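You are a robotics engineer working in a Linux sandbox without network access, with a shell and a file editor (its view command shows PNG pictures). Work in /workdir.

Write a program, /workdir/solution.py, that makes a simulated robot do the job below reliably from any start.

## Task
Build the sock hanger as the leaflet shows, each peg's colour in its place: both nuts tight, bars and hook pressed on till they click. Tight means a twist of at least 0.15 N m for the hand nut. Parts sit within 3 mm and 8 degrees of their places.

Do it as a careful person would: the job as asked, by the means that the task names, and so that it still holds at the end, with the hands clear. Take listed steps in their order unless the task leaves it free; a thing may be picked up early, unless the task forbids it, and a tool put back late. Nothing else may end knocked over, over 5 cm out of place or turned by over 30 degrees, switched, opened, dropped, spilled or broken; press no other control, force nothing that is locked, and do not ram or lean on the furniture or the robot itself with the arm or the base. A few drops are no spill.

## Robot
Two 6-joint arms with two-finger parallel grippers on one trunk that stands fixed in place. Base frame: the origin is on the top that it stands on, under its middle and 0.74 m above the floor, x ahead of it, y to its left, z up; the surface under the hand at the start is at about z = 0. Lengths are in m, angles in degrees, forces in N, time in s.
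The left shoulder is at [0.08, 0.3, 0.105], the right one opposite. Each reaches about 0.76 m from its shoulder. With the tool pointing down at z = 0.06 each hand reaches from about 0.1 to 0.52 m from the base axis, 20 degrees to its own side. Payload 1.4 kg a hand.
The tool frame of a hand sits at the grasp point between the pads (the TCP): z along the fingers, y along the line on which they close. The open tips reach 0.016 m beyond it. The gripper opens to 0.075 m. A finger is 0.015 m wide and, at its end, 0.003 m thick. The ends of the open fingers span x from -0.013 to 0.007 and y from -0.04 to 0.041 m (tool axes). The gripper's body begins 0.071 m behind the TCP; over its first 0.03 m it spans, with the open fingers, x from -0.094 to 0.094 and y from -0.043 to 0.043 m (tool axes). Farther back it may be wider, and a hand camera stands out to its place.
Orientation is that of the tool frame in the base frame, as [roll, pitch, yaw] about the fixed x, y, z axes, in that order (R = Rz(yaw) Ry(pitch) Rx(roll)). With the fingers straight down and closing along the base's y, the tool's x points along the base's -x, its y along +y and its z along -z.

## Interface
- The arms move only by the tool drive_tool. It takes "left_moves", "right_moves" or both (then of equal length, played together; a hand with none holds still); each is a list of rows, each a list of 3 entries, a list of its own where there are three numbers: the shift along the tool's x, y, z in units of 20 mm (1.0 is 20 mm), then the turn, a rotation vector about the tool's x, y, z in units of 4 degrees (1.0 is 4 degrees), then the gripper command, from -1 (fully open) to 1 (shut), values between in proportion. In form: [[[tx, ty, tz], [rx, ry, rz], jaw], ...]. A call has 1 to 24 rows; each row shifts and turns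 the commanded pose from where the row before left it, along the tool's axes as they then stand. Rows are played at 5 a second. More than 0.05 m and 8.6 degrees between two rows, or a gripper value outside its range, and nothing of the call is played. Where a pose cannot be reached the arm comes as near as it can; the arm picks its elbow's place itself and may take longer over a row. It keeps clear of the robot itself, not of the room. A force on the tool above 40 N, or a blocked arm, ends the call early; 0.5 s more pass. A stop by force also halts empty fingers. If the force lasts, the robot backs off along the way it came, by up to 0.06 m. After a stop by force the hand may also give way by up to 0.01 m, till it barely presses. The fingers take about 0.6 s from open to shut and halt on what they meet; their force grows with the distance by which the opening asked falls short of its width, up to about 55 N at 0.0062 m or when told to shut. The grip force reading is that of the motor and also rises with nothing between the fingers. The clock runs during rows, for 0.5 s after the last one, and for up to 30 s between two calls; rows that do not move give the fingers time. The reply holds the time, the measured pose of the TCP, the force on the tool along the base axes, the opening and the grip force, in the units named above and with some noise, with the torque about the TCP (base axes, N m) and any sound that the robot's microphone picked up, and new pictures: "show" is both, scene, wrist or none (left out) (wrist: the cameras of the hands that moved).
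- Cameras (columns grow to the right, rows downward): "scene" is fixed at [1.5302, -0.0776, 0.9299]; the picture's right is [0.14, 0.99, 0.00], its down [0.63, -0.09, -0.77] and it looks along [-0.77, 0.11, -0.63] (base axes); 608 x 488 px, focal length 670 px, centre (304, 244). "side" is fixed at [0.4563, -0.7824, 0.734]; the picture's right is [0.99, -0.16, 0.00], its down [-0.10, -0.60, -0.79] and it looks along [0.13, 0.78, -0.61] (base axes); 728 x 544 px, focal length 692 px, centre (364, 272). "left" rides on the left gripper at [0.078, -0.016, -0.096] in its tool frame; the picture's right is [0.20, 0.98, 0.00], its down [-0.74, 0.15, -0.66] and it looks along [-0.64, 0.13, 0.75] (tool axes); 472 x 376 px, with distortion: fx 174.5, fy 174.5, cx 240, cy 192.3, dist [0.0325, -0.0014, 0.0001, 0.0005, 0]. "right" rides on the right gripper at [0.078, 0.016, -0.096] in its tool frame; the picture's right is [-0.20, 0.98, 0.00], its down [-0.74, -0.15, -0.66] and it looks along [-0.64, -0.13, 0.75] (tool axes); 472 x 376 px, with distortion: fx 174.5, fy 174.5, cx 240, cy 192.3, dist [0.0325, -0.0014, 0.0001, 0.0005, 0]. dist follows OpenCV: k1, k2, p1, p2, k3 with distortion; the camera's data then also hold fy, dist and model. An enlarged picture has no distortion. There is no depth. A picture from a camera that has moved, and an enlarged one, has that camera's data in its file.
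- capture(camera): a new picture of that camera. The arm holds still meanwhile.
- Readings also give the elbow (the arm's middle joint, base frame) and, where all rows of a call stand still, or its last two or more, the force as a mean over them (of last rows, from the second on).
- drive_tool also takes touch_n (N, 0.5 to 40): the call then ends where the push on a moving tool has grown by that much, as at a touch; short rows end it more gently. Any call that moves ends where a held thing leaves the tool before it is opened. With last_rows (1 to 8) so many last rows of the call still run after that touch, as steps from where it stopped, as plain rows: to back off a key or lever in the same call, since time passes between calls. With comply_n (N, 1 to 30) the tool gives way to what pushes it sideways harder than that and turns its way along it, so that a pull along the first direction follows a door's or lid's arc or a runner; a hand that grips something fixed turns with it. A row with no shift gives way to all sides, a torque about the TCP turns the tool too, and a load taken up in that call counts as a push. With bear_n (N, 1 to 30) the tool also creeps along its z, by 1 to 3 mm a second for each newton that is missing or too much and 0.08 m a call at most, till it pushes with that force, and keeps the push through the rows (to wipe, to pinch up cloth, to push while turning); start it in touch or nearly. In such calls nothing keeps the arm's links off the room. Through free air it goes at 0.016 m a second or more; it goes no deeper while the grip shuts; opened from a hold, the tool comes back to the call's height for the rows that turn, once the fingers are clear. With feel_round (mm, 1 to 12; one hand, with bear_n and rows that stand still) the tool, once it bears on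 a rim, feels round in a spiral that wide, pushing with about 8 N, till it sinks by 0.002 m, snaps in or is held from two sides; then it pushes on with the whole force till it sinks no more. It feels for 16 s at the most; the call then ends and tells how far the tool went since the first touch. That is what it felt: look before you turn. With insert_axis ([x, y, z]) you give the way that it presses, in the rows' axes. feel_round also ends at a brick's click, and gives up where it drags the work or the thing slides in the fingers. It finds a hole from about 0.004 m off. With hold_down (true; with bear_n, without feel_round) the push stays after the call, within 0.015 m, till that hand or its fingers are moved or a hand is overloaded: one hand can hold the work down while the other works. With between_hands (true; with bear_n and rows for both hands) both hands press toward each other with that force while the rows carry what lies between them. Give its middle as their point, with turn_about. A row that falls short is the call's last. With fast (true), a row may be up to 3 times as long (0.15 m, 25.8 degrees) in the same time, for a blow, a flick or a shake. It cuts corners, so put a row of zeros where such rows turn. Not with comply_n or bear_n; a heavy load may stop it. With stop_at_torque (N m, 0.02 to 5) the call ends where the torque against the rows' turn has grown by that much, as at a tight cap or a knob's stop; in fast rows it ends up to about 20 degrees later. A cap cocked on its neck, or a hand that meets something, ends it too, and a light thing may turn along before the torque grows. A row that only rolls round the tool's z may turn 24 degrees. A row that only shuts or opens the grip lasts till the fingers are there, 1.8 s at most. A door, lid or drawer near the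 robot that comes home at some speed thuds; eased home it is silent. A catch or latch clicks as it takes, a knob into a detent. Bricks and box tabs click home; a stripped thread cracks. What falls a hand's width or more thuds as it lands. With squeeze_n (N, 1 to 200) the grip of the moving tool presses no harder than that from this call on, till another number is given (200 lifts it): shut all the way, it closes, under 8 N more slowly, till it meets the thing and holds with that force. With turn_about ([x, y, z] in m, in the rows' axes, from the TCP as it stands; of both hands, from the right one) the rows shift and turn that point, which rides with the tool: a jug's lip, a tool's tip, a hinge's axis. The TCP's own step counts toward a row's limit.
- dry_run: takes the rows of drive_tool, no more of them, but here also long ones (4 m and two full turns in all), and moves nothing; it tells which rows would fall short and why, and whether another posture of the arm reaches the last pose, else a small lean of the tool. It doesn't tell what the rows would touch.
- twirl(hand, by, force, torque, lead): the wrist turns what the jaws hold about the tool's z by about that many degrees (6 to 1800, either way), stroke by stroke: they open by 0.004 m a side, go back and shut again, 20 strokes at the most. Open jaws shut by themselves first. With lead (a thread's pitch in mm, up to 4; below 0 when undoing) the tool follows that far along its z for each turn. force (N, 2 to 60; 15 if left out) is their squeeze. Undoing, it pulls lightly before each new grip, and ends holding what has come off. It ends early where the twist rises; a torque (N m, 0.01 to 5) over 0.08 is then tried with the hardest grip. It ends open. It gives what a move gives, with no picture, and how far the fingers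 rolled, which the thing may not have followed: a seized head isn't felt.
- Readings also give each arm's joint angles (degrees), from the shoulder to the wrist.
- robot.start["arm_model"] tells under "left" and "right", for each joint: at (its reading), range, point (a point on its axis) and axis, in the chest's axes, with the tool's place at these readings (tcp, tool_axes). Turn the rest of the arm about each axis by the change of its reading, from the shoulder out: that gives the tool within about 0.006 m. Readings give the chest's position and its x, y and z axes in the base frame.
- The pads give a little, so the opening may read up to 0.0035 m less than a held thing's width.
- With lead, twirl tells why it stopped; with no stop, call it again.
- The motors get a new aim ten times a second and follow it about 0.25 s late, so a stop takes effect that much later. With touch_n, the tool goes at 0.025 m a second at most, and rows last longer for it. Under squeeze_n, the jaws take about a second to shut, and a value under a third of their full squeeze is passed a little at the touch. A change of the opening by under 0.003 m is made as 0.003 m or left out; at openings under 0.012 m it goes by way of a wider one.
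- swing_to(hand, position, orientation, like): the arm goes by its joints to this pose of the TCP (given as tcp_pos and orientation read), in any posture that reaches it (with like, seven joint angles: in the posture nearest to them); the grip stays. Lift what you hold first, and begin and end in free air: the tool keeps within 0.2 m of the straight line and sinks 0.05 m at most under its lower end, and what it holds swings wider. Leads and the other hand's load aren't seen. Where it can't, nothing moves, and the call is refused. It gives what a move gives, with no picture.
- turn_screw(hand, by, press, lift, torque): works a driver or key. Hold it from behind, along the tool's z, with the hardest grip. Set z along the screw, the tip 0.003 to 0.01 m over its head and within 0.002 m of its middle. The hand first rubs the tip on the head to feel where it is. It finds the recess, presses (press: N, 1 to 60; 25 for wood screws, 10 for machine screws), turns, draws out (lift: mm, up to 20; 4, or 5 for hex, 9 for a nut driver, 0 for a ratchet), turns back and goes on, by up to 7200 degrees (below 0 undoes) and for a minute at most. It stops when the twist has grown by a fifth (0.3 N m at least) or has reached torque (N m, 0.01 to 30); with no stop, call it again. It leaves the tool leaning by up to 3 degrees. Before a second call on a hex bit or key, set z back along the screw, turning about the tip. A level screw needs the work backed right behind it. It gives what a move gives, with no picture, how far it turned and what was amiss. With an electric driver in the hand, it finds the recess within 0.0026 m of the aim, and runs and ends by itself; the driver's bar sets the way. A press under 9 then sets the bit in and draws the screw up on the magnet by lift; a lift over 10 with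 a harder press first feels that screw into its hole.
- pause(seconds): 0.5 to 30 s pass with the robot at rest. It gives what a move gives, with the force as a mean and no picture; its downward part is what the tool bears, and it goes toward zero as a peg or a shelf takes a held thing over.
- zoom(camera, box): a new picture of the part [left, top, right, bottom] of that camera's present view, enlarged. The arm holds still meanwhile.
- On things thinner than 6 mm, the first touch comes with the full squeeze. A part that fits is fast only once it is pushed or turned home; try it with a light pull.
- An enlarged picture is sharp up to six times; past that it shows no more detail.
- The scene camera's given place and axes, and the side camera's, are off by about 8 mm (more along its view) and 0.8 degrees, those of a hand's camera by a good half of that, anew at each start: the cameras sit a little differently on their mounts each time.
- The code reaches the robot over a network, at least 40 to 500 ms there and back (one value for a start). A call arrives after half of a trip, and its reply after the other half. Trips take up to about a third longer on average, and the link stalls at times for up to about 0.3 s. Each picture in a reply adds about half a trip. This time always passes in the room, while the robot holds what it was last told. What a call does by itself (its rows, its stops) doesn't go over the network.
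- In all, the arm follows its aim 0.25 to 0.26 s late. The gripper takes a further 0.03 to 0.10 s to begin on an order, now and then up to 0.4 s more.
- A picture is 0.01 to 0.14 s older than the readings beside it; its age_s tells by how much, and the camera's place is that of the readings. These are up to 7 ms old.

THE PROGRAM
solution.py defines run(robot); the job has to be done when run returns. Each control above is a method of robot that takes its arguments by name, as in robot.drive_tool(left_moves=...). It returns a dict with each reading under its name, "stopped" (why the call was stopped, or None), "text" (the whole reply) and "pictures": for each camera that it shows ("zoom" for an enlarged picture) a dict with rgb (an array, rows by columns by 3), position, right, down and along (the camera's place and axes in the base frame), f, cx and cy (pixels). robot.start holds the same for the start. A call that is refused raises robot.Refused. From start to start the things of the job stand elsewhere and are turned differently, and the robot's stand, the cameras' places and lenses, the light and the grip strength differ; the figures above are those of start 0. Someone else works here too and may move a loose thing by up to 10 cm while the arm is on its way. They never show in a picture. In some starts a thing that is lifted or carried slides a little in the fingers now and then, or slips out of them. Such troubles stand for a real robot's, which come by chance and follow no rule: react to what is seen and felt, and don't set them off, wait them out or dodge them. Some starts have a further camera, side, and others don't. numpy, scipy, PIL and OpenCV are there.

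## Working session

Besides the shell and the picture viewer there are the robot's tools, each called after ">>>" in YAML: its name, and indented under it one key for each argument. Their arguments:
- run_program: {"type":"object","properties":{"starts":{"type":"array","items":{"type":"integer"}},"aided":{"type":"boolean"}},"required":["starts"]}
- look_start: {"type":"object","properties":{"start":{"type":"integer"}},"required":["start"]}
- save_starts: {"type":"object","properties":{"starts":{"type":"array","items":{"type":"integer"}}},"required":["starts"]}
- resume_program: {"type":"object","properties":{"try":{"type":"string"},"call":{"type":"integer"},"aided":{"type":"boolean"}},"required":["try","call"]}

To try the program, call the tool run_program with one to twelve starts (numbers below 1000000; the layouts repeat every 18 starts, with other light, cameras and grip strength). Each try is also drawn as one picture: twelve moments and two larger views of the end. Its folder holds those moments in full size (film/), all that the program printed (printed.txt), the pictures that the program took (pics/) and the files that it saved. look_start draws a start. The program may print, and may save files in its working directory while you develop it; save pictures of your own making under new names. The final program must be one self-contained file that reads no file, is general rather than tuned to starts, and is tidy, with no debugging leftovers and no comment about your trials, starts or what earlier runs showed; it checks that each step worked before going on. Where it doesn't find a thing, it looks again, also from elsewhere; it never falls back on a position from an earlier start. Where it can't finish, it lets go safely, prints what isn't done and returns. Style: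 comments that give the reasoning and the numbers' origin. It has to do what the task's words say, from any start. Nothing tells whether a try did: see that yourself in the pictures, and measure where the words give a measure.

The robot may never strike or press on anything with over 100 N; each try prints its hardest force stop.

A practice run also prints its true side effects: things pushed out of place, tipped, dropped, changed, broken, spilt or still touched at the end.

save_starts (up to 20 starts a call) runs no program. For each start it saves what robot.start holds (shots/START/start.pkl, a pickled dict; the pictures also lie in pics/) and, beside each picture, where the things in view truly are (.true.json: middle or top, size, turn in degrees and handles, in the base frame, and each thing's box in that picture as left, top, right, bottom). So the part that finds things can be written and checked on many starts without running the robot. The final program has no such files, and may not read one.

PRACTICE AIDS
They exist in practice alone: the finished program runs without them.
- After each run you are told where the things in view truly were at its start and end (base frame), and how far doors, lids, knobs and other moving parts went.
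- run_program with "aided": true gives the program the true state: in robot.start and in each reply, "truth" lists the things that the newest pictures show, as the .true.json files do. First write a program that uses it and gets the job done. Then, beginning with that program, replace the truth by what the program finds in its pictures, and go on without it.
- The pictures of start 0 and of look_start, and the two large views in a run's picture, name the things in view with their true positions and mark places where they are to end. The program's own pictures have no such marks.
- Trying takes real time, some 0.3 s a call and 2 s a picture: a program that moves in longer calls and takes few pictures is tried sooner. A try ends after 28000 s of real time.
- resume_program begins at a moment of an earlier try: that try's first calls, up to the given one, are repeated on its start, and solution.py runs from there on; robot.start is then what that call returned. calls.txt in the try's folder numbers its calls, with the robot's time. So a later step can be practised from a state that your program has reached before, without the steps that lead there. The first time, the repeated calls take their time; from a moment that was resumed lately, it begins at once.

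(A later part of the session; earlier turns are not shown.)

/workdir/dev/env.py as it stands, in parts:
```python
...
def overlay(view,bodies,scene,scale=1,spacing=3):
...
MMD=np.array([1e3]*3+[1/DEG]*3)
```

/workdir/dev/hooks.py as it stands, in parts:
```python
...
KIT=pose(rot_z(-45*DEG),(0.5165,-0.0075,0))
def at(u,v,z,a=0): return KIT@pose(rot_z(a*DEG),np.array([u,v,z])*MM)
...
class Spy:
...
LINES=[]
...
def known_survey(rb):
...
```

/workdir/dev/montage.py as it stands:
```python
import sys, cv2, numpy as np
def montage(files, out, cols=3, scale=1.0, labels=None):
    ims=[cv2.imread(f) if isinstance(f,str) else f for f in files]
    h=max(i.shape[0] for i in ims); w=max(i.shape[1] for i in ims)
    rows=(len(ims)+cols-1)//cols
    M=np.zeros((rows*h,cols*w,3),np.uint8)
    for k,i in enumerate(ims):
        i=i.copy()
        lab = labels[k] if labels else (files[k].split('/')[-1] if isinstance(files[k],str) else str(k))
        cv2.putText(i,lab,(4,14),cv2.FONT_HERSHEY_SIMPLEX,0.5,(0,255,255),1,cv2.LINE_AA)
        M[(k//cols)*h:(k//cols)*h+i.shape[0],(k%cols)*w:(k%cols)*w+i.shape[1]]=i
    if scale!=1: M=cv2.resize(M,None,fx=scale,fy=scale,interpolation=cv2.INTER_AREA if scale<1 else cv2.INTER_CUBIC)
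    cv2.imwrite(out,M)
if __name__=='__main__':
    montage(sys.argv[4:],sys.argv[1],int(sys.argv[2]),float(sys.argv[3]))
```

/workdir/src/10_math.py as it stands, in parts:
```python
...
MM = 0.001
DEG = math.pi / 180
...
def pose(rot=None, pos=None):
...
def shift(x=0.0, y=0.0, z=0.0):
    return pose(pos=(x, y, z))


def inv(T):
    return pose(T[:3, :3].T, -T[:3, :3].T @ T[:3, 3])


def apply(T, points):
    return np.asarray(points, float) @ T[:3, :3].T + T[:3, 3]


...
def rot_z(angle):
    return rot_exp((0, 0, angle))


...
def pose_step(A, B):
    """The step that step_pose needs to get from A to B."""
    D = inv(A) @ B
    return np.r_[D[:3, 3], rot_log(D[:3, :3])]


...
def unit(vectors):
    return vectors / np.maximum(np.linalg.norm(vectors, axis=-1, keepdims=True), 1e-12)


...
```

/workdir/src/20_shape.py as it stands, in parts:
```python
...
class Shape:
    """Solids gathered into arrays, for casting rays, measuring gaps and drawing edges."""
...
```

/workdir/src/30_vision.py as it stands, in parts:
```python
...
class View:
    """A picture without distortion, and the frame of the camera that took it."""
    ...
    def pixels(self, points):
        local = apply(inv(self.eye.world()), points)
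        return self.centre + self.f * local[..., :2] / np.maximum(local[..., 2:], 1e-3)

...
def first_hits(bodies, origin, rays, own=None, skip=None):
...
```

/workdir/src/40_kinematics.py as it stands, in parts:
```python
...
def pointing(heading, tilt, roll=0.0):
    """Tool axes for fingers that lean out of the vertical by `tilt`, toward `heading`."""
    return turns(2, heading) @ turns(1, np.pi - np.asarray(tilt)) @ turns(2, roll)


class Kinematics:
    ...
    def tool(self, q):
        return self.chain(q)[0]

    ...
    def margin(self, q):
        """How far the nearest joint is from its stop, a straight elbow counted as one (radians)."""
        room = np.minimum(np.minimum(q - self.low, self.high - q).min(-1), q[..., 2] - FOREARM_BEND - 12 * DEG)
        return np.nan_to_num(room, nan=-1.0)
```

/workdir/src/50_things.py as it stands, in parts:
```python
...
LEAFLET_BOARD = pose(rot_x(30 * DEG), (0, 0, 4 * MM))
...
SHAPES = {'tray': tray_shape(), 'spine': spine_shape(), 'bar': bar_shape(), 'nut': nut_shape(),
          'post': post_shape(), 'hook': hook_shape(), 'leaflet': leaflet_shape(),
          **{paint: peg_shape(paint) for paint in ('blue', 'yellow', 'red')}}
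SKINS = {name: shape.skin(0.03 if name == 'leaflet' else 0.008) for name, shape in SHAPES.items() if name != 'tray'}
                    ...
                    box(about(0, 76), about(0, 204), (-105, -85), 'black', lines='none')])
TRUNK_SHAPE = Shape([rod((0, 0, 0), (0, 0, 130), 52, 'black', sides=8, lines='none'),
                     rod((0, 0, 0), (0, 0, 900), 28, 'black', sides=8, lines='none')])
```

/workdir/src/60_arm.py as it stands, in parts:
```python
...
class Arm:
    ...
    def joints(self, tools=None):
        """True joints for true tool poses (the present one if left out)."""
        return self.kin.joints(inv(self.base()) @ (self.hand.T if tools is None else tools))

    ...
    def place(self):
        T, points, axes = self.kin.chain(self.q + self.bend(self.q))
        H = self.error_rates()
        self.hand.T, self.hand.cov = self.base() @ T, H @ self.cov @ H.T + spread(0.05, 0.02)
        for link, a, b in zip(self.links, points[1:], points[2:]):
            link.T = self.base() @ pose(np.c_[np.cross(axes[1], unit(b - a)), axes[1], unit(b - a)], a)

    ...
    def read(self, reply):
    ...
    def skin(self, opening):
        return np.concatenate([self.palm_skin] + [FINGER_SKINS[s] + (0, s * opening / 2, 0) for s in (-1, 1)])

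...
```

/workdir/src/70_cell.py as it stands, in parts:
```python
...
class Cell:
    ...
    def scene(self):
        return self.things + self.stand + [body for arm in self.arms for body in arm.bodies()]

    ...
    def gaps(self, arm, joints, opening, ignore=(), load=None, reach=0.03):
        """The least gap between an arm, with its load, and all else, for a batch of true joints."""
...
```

View /workdir/view/a.png

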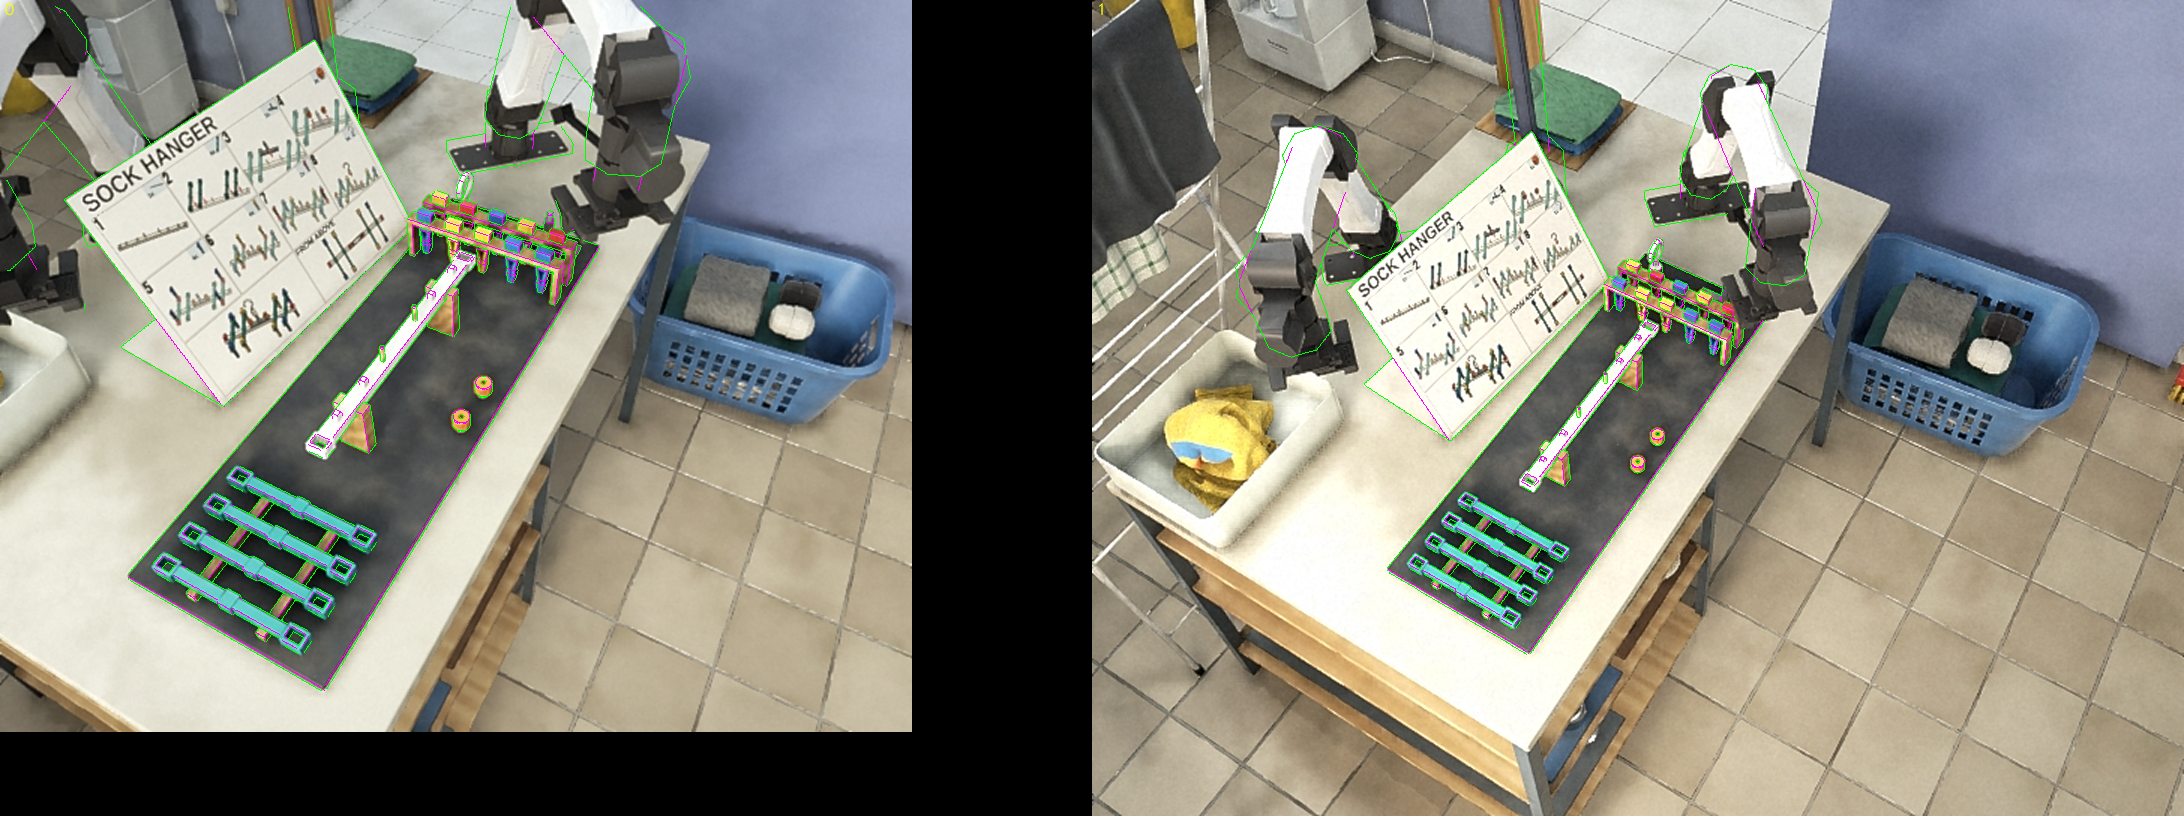

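```bash
cd /workdir; cat > /tmp/t3.py <<'E'
exec(open('dev/env.py').read()); exec(open('dev/hooks.py').read())
class R:
    Refused=Exception
    start=pickle.load(open('shots/10/start.pkl','rb'))
c=known_survey(Spy(R)); L,Rr=c.arms
Rr.q=c.HOME['right']; Rr.place()
C=[(x,h,t) for x in range(-120,121,30) for h in (0,180) for t in range(-80,81,10)]
G=np.array([LEAFLET_BOARD@pose(pointing(h*DEG,t*DEG),np.array([x,-1.5,301-14])*MM) for x,h,t in C])
def mar(T,ups): return np.min([L.kin.margin(L.joints(shift(z=z)@T@G)) for z in ups],0)/DEG
ms=np.min([mar(at(u,v,0,a),(0,.06,.12)) for u,v,a in((-60,-180,0),(-90,-175,0),(-80,-180,7),(-68,-170,-10))],0)
for i in np.nonzero(ms>0)[0]:
    g=c.gaps(L,L.joints(c.leaflet.T@G[i])[None],.03)[0]
    best=[]
    for yaw in range(-60,211,15):
      for x,y in ((.16,.505),(.12,.52),(.19,.50)):
        T=pose(rot_z(yaw*DEG),(x,y,0))@shift(y=.085); m=min(L.kin.margin(L.joints(shift(z=z)@T@G[i]))/DEG for z in (0,.06,.12))
        if m>0 and (x,y)==(.16,.505): best.append((yaw,int(m)))
    print(C[i],int(ms[i]),int(g*1e3),(L.joints(c.leaflet.T@G[i])/DEG).round(),best)
E
python3 /tmp/t3.py
```

```text
(-120, 0, 70) 15 -44 [-96.  -8. 110.  17. -53.   8.] []
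(-120, 0, 80) 23 -36 [-96. -14. 124.  -7. -50.  20.] []
(-90, 0, 70) 12 -24 [-92.  -4. 107.  14. -49.  11.] []
(-90, 0, 80) 27 -26 [-92.  -9. 121.  -9. -46.  21.] []
(-60, 0, 70) 4 -8 [-89.   1. 103.  11. -46.  13.] []
(-60, 0, 80) 30 -8 [-88.  -4. 116. -11. -43.  22.] []
(-30, 0, 80) 33 -1 [-85.   2. 111. -12. -40.  23.] [(30, 8), (45, 13), (60, 21), (75, 11)]
(0, 0, 80) 29 -1 [-83.   7. 106. -12. -37.  24.] [(30, 15), (45, 18), (60, 30), (75, 20), (90, 10)]
(30, 0, 80) 20 -1 [-80.  12.  99. -11. -35.  24.] [(15, 21), (30, 20), (45, 25), (60, 33), (75, 29), (90, 16), (105, 8)]
(60, 0, 80) 3 -1 [-78.  18.  92. -10. -33.  25.] [(0, 9), (15, 26), (30, 27), (45, 32), (60, 34), (75, 36), (90, 23), (105, 12)]
```

```bash
cd /workdir; cat > /tmp/t3.py <<'E'
exec(open('dev/env.py').read()); exec(open('dev/hooks.py').read())
class R:
    Refused=Exception
    start=pickle.load(open('shots/10/start.pkl','rb'))
c=known_survey(Spy(R)); L,Rr=c.arms
for a in c.arms: a.q=c.HOME[a.side]; a.place()
def table(arm,xs):
  for x in xs:
    out=[]
    for h in (0,180):
      for t in range(-100,101,10):
        G=LEAFLET_BOARD@pose(pointing(h*DEG,t*DEG),np.array([x,-1.5,301-14])*MM)
        m=[min(arm.kin.margin(arm.joints(shift(z=z)@at(u,v,0,a)@G))/DEG for u,v,a in((-60,-180,0),(-90,-175,0),(-80,-180,7),(-68,-170,-10))) for z in (0,.06,.12)]
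        if m[0]>0:
            q=arm.joints(c.leaflet.T@G)
            pts=apply(inv(c.leaflet.T)@c.leaflet.T@G,np.r_[arm.palm.shape.skin(.003)])
            g=SHAPES['leaflet'].gap(pts).min()
            if g>.002: out.append(f'h{h}t{t}:'+'/'.join(str(int(v)) for v in m)+f' g{g*1e3:.0f}')
    print(arm.side,x,' '.join(out))
table(L,range(-200,1,20)); table(Rr,(-60,0,60))
E
python3 /tmp/t3.py
```

```text
left -200 h0t60:3/-16/-57 g37 h0t70:16/11/-11 g40 h0t80:12/12/12 g46 h0t90:13/13/13 g50 h0t100:17/19/19 g50
left -180 h0t60:9/-9/-57 g24 h0t70:18/18/0 g26 h0t80:14/14/14 g29 h0t90:16/16/16 g35 h0t100:19/23/23 g33
left -160 h0t60:15/-4/-57 g13 h0t70:20/20/8 g11 h0t80:17/17/17 g12 h0t90:20/20/20 g15 h0t100:21/26/26 g13
left -140 h0t60:20/0/-57 g13 h0t70:21/21/15 g2
left -120 h0t60:24/4/-57 g13 h0t70:23/23/15 g2
left -100 h0t60:27/6/-57 g5
left -80 h0t60:30/1/-57 g3
left -60 h0t60:31/-57/-57 g3
left -40 h0t60:29/-57/-57 g3
left -20 h0t60:23/-57/-57 g3
left 0 h0t60:17/-57/-57 g3
right -60 h0t-10:3/-9/-26 g35 h0t0:7/-5/-20 g50 h0t10:4/-8/-25 g50 h180t-10:2/-11/-31 g35 h180t0:7/-4/-23 g50 h180t10:6/-5/-20 g50 h180t20:1/-11/-27 g42
right 0 h0t0:5/-7/-25 g50 h0t10:9/-2/-18 g50 h0t20:5/-7/-24 g42 h180t-20:1/-11/-28 g16 h180t-10:6/-6/-23 g35 h180t0:7/-4/-19 g50 h180t10:0/-11/-28 g50
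right 60 h0t0:4/-10/-33 g50 h0t10:11/-1/-20 g50 h0t20:13/0/-14 g42 h0t30:10/-1/-17 g21 h0t40:4/-8/-24 g6 h180t-20:9/-3/-18 g16 h180t-10:3/-1/-16 g35
```

```bash
cd /workdir; cat > /tmp/t3.py <<'E'
exec(open('dev/env.py').read()); exec(open('dev/hooks.py').read())
class R:
    Refused=Exception
    start=pickle.load(open('shots/10/start.pkl','rb'))
c=known_survey(Spy(R)); L,Rr=c.arms
for a in c.arms: a.q=c.HOME[a.side]; a.place()
arm=L
# parking candidates: COM margin to the table's edges, gap to the foot
P=[]
for yaw in range(-45,46,5):
  for x in np.arange(.04,.3,.01):
    for y in np.arange(.44,.62,.01):
        T=pose(rot_z(yaw*DEG),(x,y,0))@shift(y=.09); k=apply(inv(KIT),[x,y,0])*1e3; m=min(k[0]+715,197-k[1])
        if m<40: continue
        if FOOT_SHAPE.gap(apply(inv(L.foot.T)@T,SKINS['leaflet'])).min()<.006: continue
        cs=apply(T,[(.212,-.191,0),(-.212,-.191,0)])
        P.append((yaw,x,y,m,cs[0,1],T))
print(len(P)); TP=np.array([p[-1] for p in P])
for x in (-60,-30,0,20,40):
  for t in (45,50,55,60,65):
    G=LEAFLET_BOARD@pose(pointing(0,t*DEG),np.array([x,-1.5,301-14])*MM)
    m=[min(arm.kin.margin(arm.joints(shift(z=z)@at(u,v,0,a)@G))/DEG for u,v,a in((-60,-180,0),(-90,-175,0),(-80,-180,7),(-68,-170,-10))) for z in (0,.02,.04)]
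    mp=np.min([arm.kin.margin(arm.joints(shift(z=z)@TP@G)) for z in (0,.03)],0)/DEG; i=mp.argmax()
    print(x,t,np.round(m),'park',round(mp[i]),np.round(P[i][:5],2),(arm.joints(TP[i]@G)/DEG).round(),[ (y,round(max(v for v,p in zip(mp,P) if p[0]==y))) for y in (-15,0,10)])
E
python3 /tmp/t3.py
```

```text
1062
-60 45 [-57. -57. -57.] park 21 [25.    0.15  0.58 40.42  0.58] [ 83. -44. 115.  61.  25.  60.] [(-15, 3), (0, 8), (10, 12)]
-60 50 [-57. -57. -57.] park 22 [25.    0.15  0.58 40.42  0.58] [ 91. -46. 117.  61.  35.  64.] [(-15, -3), (0, 3), (10, 9)]
-60 55 [ 16.  -1. -57.] park 22 [25.    0.15  0.58 40.42  0.58] [ 98. -46. 119.  61.  44.  69.] [(-15, -12), (0, -4), (10, 4)]
-60 60 [31. 25. 13.] park 20 [25.    0.15  0.58 40.42  0.58] [105. -46. 121.  63.  54.  75.] [(-15, -22), (0, -14), (10, -4)]
-60 65 [30. 30. 30.] park 17 [25.    0.15  0.58 40.42  0.58] [111. -44. 122.  66.  63.  82.] [(-15, -33), (0, -26), (10, -15)]
-30 45 [-57. -57. -57.] park 27 [25.    0.15  0.58 40.42  0.58] [ 71. -42. 116.  56.  15.  51.] [(-15, 16), (0, 19), (10, 21)]
-30 50 [-57. -57. -57.] park 30 [25.    0.15  0.58 40.42  0.58] [ 77. -44. 118.  53.  24.  54.] [(-15, 14), (0, 19), (10, 22)]
-30 55 [  4. -57. -57.] park 32 [25.    0.15  0.58 40.42  0.58] [ 83. -46. 121.  51.  33.  57.] [(-15, 11), (0, 17), (10, 22)]
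-30 60 [27. 17.  0.] park 34 [25.    0.15  0.58 40.42  0.58] [ 90. -47. 124.  49.  42.  60.] [(-15, 5), (0, 13), (10, 20)]
-30 65 [33. 33. 26.] park 35 [25.    0.15  0.58 40.42  0.58] [ 95. -48. 126.  48.  52.  62.] [(-15, -3), (0, 7), (10, 17)]
0 45 [-57. -57. -57.] park 31 [25.    0.15  0.58 40.42  0.58] [ 62. -38. 115.  51.   9.  46.] [(-15, 24), (0, 25), (10, 27)]
0 50 [-57. -57. -57.] park 35 [25.    0.15  0.58 40.42  0.58] [ 67. -41. 118.  48.  16.  48.] [(-15, 25), (0, 27), (10, 30)]
0 55 [-57. -57. -57.] park 38 [25.    0.15  0.58 40.42  0.58] [ 72. -43. 121.  44.  24.  50.] [(-15, 26), (0, 29), (10, 32)]
0 60 [ 17.   3. -57.] park 42 [25.    0.15  0.58 40.42  0.58] [ 77. -45. 125.  41.  32.  51.] [(-15, 25), (0, 30), (10, 34)]
0 65 [34. 27. 17.] park 41 [25.    0.15  0.58 40.42  0.58] [ 82. -47. 128.  38.  41.  52.] [(-15, 24), (0, 31), (10, 35)]
20 45 [-57. -57. -57.] park 34 [25.    0.15  0.58 40.42  0.58] [ 58. -34. 114.  48.   5.  43.] [(-15, 27), (0, 29), (10, 30)]
20 50 [-57. -57. -57.] park 38 [25.    0.15  0.58 40.42  0.58] [ 62. -38. 118.  45.  12.  45.] [(-15, 30), (0, 31), (10, 33)]
20 55 [-57. -57. -57.] park 42 [25.    0.15  0.58 40.42  0.58] [ 66. -40. 121.  41.  19.  46.] [(-15, 32), (0, 34), (10, 36)]
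20 60 [  7. -57. -57.] park 45 [25.    0.15  0.58 40.42  0.58] [ 71. -43. 125.  37.  26.  48.] [(-15, 33), (0, 37), (10, 39)]
20 65 [28. 20.  7.] park 44 [20.    0.15  0.58 40.42  0.56] [ 81. -43. 127.  37.  44.  54.] [(-15, 35), (0, 39), (10, 40)]
40 45 [-57. -57. -57.] park 36 [25.    0.15  0.58 40.42  0.58] [ 54. -31. 113.  46.   2.  41.] [(-15, 30), (0, 31), (10, 33)]
40 50 [-57. -57. -57.] park 40 [25.    0.15  0.58 40.42  0.58] [ 58. -34. 117.  42.   8.  43.] [(-15, 33), (0, 35), (10, 36)]
40 55 [-57. -57. -57.] park 45 [25.    0.15  0.58 40.42  0.58] [ 61. -37. 120.  38.  15.  44.] [(-15, 36), (0, 38), (10, 40)]
40 60 [-57. -57. -57.] park 48 [25.    0.15  0.58 40.42  0.58] [ 65. -40. 124.  33.  22.  45.] [(-15, 39), (0, 42), (10, 44)]
40 65 [ 21.  10. -57.] park 47 [20.    0.15  0.58 40.42  0.56] [ 74. -41. 127.  32.  38.  50.] [(-15, 41), (0, 42), (10, 43)]
```

```bash
cd /workdir; cat > /tmp/t4.py <<'E'
exec(open('dev/env.py').read()); exec(open('dev/hooks.py').read())
out={}
for n in range(18):
    class R:
        Refused=Exception
        start=pickle.load(open(f'shots/{n}/start.pkl','rb'))
    c=known_survey(Spy(R)); L,Rr=c.arms; lf=c.leaflet; out[n]=lf.T
    pts=apply(lf.T,SHAPES['leaflet'].skin(.008)); high=pts[pts[:,2]>.011]
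    G=LEAFLET_BOARD@pose(pointing(0,60*DEG),np.array([-10,-1.5,301-14])*MM)
    print(n,LINES[-1][14:],'rack',int(SHAPES['tray'].gap(apply(inv(KIT),pts+[0,0,.03]),.1).min()*1e3),'pole',int(TRUNK_SHAPE.gap(pts,.1).min()*1e3),'m',[int(L.kin.margin(L.joints(shift(z=z)@lf.T@G))/DEG) for z in (0,.02,.04,.06)],'rightarm',int(c.gaps(Rr,Rr.joints()[None],.075,reach=.1)[0]*1e3),np.round(R.start['right_tcp_pos'],2))
pickle.dump(out,open('dev/leaflets.pkl','wb'))
E
python3 /tmp/t4.py
```

```text
0  0.9 [ -55.93 -171.95    0.     -0.     -0.     -0.62] rack 29 pole 45 m [36, 28, 19, 4] rightarm 6 [ 0.29 -0.37  0.13]
1  0.97 [-110.84 -195.9     0.      0.     -0.     12.61] rack 24 pole 25 m [-10, -57, -57, -57] rightarm 19 [ 0.29 -0.37  0.13]
2  0.9 [ -79.62 -175.83    0.     -0.     -0.      7.29] rack 24 pole 45 m [21, 10, -57, -57] rightarm 14 [ 0.29 -0.37  0.13]
3  0.86 [ -63.82 -165.95    0.      0.      0.     -3.53] rack 25 pole 35 m [44, 39, 31, 22] rightarm 4 [ 0.29 -0.38  0.13]
4  0.96 [ -78.44 -162.54    0.     -0.     -0.      0.09] rack 30 pole 28 m [40, 36, 28, 18] rightarm 11 [ 0.29 -0.37  0.13]
5  0.96 [ -74.18 -163.8     0.      0.      0.      2.34] rack 27 pole 38 m [37, 30, 20, 6] rightarm 13 [ 0.29 -0.37  0.13]
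6  0.99 [ -63.46 -172.92    0.     -0.      0.      0.  ] rack 29 pole 41 m [36, 29, 19, 5] rightarm 23 [ 0.38 -0.41  0.13]
7  0.97 [ -66.7  -164.49    0.      0.      0.     -1.7 ] rack 29 pole 35 m [42, 36, 28, 18] rightarm 6 [ 0.29 -0.37  0.13]
8  0.87 [ -72.5  -174.16    0.      0.     -0.      1.18] rack 29 pole 35 m [36, 28, 19, 4] rightarm 6 [ 0.29 -0.38  0.13]
9  0.88 [ -67.18 -163.95    0.      0.      0.     -8.44] rack 14 pole 26 m [48, 48, 42, 35] rightarm 53 [ 0.24 -0.46  0.13]
10  0.99 [ -73.75 -166.27    0.     -0.      0.     -4.83] rack 24 pole 24 m [44, 44, 37, 28] rightarm 22 [ 0.37 -0.41  0.13]
11  0.92 [ -62.06 -163.26   -0.     -0.     -0.     -9.33] rack 10 pole 31 m [49, 49, 43, 35] rightarm 97 [ 0.3  -0.53  0.12]
12  0.93 [ -53.21 -175.55    0.      0.      0.      0.71] rack 29 pole 51 m [31, 22, 10, -57] rightarm 5 [ 0.29 -0.38  0.13]
13  0.98 [ -86.73 -163.47    0.     -0.      0.     -2.68] rack 26 pole 16 m [42, 42, 36, 28] rightarm 7 [ 0.29 -0.38  0.13]
14  0.63 [ -87.74 -177.46    0.     -0.      0.      6.73] rack 26 pole 36 m [25, 15, -2, -57] rightarm 13 [ 0.29 -0.37  0.13]
15  0.85 [ -87.01 -170.81   -0.      0.      0.      0.8 ] rack 29 pole 21 m [38, 35, 26, 15] rightarm 7 [ 0.29 -0.38  0.13]
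16  0.85 [ -74.11 -182.05    0.     -0.      0.      8.78] rack 24 pole 53 m [9, -57, -57, -57] rightarm 15 [ 0.29 -0.38  0.13]
17  1.0 [ -63.23 -168.88    0.      0.      0.     -4.73] rack 25 pole 32 m [44, 40, 33, 24] rightarm 82 [ 0.3  -0.53  0.12]
```

```bash
cd /workdir; cat > /tmp/t5.py <<'E'
exec(open('dev/env.py').read()); exec(open('dev/hooks.py').read())
TRUNK_SHAPE.drawn[:]=True; FOOT_SHAPE.drawn[:]=True
ims=[];lab=[]
for n in (0,3,5,12,14,16,8,6,1):
    class R:
        Refused=Exception
        start=pickle.load(open(f'shots/{n}/start.pkl','rb'))
    c=known_survey(Spy(R))
    for k in c.fixed:
        v=View(R.start['pictures'][k.name],k.frame); p=v.pixels(np.array([[0,0,.06]]))[0]
        if not (0<p[0]<v.size[0] and 0<p[1]<v.size[1]): continue
        d,pt=first_hits([c.leaflet],k.frame.T[:3,3],unit(np.array([[0,0,.04]])-k.frame.T[:3,3]))
        if pt[0]>=0 and n!=1: continue
        im=overlay(v,c.stand+[c.leaflet],c.scene(),scale=3,spacing=3); x,y=np.clip((p*3-(200,200)).astype(int),0,None); ims.append(im[y:y+400,x:x+400]); lab.append(f'{n}{k.name}')
montage(ims[:8],'view/a.png',4,1,lab)
E
python3 /tmp/t5.py
```

```text
(no output)
```

View /workdir/view/a.png

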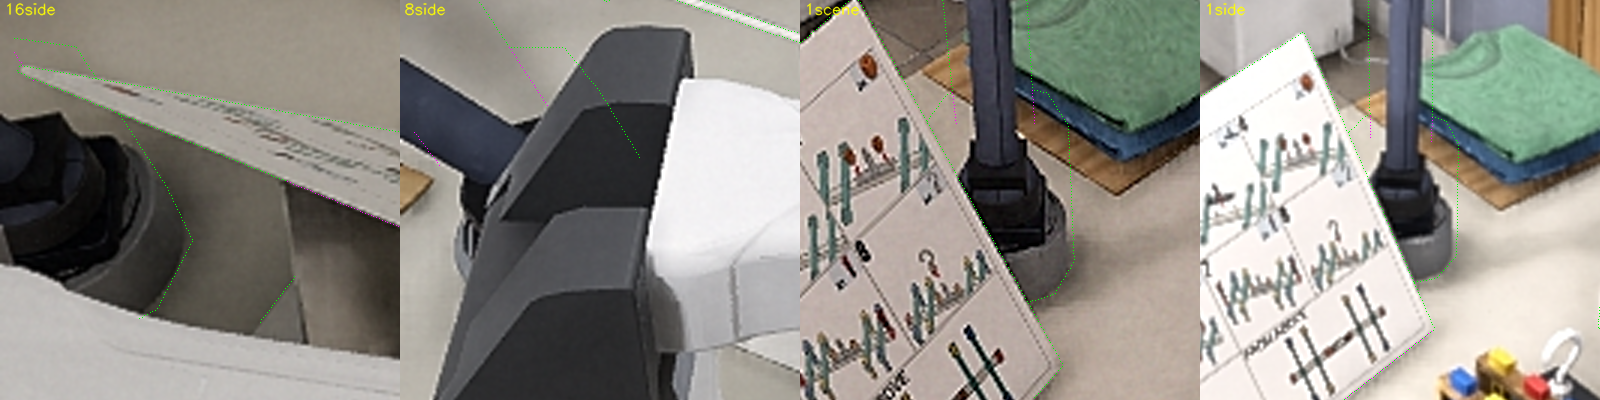

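```bash
cd /workdir; python3 - <<'E'
s=open('src/50_things.py').read()
a=s.index("TRUNK_SHAPE =")
s=s[:a]+'''TRUNK_SHAPE = Shape([rod((0, 0, z0), (0, 0, z1), r0, 'black', r1, sides=12, lines='none')
                     for z0, z1, r0, r1 in ((0, 50, 51, 51), (50, 115, 46, 27), (115, 900, 22, 22))])
'''
open('src/50_things.py','w').write(s)
E
cat > /tmp/t6.py <<'E'
exec(open('dev/env.py').read()); exec(open('dev/hooks.py').read())
LF=pickle.load(open('dev/leaflets.pkl','rb'))
class R:
    Refused=Exception
    start=pickle.load(open('shots/10/start.pkl','rb'))
c=known_survey(Spy(R)); L,Rr=c.arms; lf=c.leaflet
for a in c.arms: a.q=c.HOME[a.side]; a.place()
rng=np.random.default_rng(0)
SKINS['leaflet']=SHAPES['leaflet'].skin(.02); print(len(SKINS['leaflet']))
for n in (1,2,16,14,12,0,13,11,9):
    T0=LF[n]
    for x in range(0,-121,-10):
        G=LEAFLET_BOARD@pose(pointing(0,60*DEG),np.array([x,-1.5,301-14])*MM)
        if L.kin.margin(L.joints(shift(z=.03)@T0@G))>10*DEG: break
    lf.parent=L.hand; lf.T=inv(G); L.load=lf
    h=max(z for z in np.arange(.03,.13,.01) if L.kin.margin(L.joints(shift(z=z)@T0@G))>10*DEG); h=min(h,.12)
    q1=L.joints(shift(z=h)@T0@G)
    Q=q1+rng.uniform(-1,1,(20000,6))*np.array([15,25,25,25,20,20])*DEG
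    W=L.kin.tool(Q)@inv(G); low=(np.einsum('nj,pj->np',W[:,2,:3],SHAPES['leaflet'].corners)+W[:,2,3:]).min(1)
    ok=(low>.125)&(L.kin.margin(Q)>10*DEG)&(W[:,2,2]>math.cos(25*DEG)); Q=Q[ok]; Q=Q[np.argsort(np.linalg.norm(Q-q1,axis=1))][:40]
    t=time.time(); S=[c.gaps(L,np.linspace(q1,q,10)[1:],.003,load=lf,reach=.05).min() for q in Q]; i=int(np.argmax(S))
    W=L.kin.tool(Q[i])@inv(G)
    print(n,'x',x,'h',round(h,2),'g0',int(c.gaps(L,q1[None],.003,load=lf,reach=.05)[0]*1e3),ok.sum(),'best',int(S[i]*1e3),'med',int(np.median(S)*1e3),(q1/DEG).round(),((Q[i]-q1)/DEG).round(),(pose_step(T0,W)*MMD).round(),round(time.time()-t,1))
    L.load=None; lf.parent=None
E
python3 /tmp/t6.py
```

```text
910Traceback (most recent call last):
  File "/tmp/t6.py", line 16, in <module>
    h=max(z for z in np.arange(.03,.13,.01) if L.kin.margin(L.joints(shift(z=z)@T0@G))>10*DEG); h=min(h,.12)
ValueError: max() iterable argument is empty
```

```bash
cd /workdir; sed -i 's/h=max(z for z in np.arange(.03,.13,.01) if L.kin.margin(L.joints(shift(z=z)@T0@G))>10\*DEG)/h=max([.01]+[z for z in np.arange(.01,.13,.01) if L.kin.margin(L.joints(shift(z=z)@T0@G))>5*DEG])/; s/if L.kin.margin(L.joints(shift(z=.03)@T0@G))>10\*DEG: break/if L.kin.margin(L.joints(shift(z=.02)@T0@G))>5*DEG: break/' /tmp/t6.py; python3 /tmp/t6.py
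```

```text
910Traceback (most recent call last):
  File "/tmp/t6.py", line 21, in <module>
    t=time.time(); S=[c.gaps(L,np.linspace(q1,q,10)[1:],.003,load=lf,reach=.05).min() for q in Q]; i=int(np.argmax(S))
                                                                                                         ~~~~~~~~~^^^
    return _wrapfunc(a, 'argmax', axis=axis, out=out, **kwds)
    return _wrapit(obj, method, *args, **kwds)
    result = getattr(arr, method)(*args, **kwds)
ValueError: attempt to get argmax of an empty sequence
```

```bash
cd /workdir; sed -i 's/^    t=time.time(); S=/    if not len(Q): print(n,x,h,q1\/DEG,"none"); L.load=None; lf.parent=None; continue\n    t=time.time(); S=/' /tmp/t6.py; cat >> /tmp/t6.py <<'E'
for t in (60,65,70,75,80):
  print(t,[(x,int(L.kin.margin(L.joints(LF[1]@LEAFLET_BOARD@pose(pointing(0,t*DEG),np.array([x,-1.5,301-14])*MM)))/DEG)) for x in range(0,-201,-25)])
E
python3 /tmp/t6.py
```

```text
910
1 -120 0.01 [-100.32   38.8    34.38   94.6   -63.7   -42.73] none
2 x -10 h 0.02 g0 19 99 best 28 med 5 [-84.  39.  36.  61. -53.  -6.] [ 13. -25.   1.  -2.   3.   3.] [ 25.  95. 189. -16. -18.   9.] 0.6
16 x -40 h 0.02 g0 10 58 best 13 med -11 [-87.  40.  34.  67. -56. -12.] [ 11. -23.   3.   2. -12.  11.] [-27. 212. 207.   2. -14.  17.] 0.5
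14 x 0 h 0.02 g0 20 120 best 24 med 3 [-84.  39.  37.  60. -53.  -6.] [  8. -24.   0.   0. -12.   4.] [ -8. 136. 204.  -8. -21.  16.] 0.6
12 x 0 h 0.03 g0 29 248 best 29 med 10 [-82.  37.  38.  54. -47.   3.] [  0. -15.  -1. -13.  -4.  12.] [ 57.  23. 207.  -6. -22.   1.] 0.5
0 x 0 h 0.05 g0 20 257 best 22 med 6 [-82.  38.  32.  58. -46.   4.] [ -1. -24.   4.   2.  -6.  -8.] [-28.   5. 188. -15. -18.   7.] 0.5
13 x 0 h 0.08 g0 17 819 best 18 med 5 [-84.  29.  39.  60. -45.   5.] [  2. -13.   2.   6. -11.  -5.] [-52.  75. 162.  -2. -10.  13.] 0.5
11 x 0 h 0.1 g0 8 966 best 9 med 1 [-82.  29.  34.  60. -38.  11.] [  0. -10.   4. -11.   5.   8.] [ 54. -10. 187.  -2. -12.  -8.] 0.5
9 x 0 h 0.1 g0 7 871 best 8 med 2 [-82.  30.  33.  61. -39.  10.] [  2. -17.   5.  -2.   5.  -5.] [ -3. -26. 177. -13. -13.  -0.] 0.5
60 [(0, -57), (-25, 2), (-50, 9), (-75, 7), (-100, 2), (-125, -3), (-150, -10), (-175, -18), (-200, -26)]
65 [(0, 21), (-25, 26), (-50, 24), (-75, 23), (-100, 18), (-125, 10), (-150, 1), (-175, -8), (-200, -18)]
70 [(0, 27), (-25, 25), (-50, 23), (-75, 21), (-100, 19), (-125, 17), (-150, 15), (-175, 3), (-200, -10)]
75 [(0, 27), (-25, 24), (-50, 22), (-75, 19), (-100, 17), (-125, 14), (-150, 12), (-175, 11), (-200, 0)]
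80 [(0, 27), (-25, 25), (-50, 22), (-75, 19), (-100, 16), (-125, 13), (-150, 10), (-175, 8), (-200, 6)]
```

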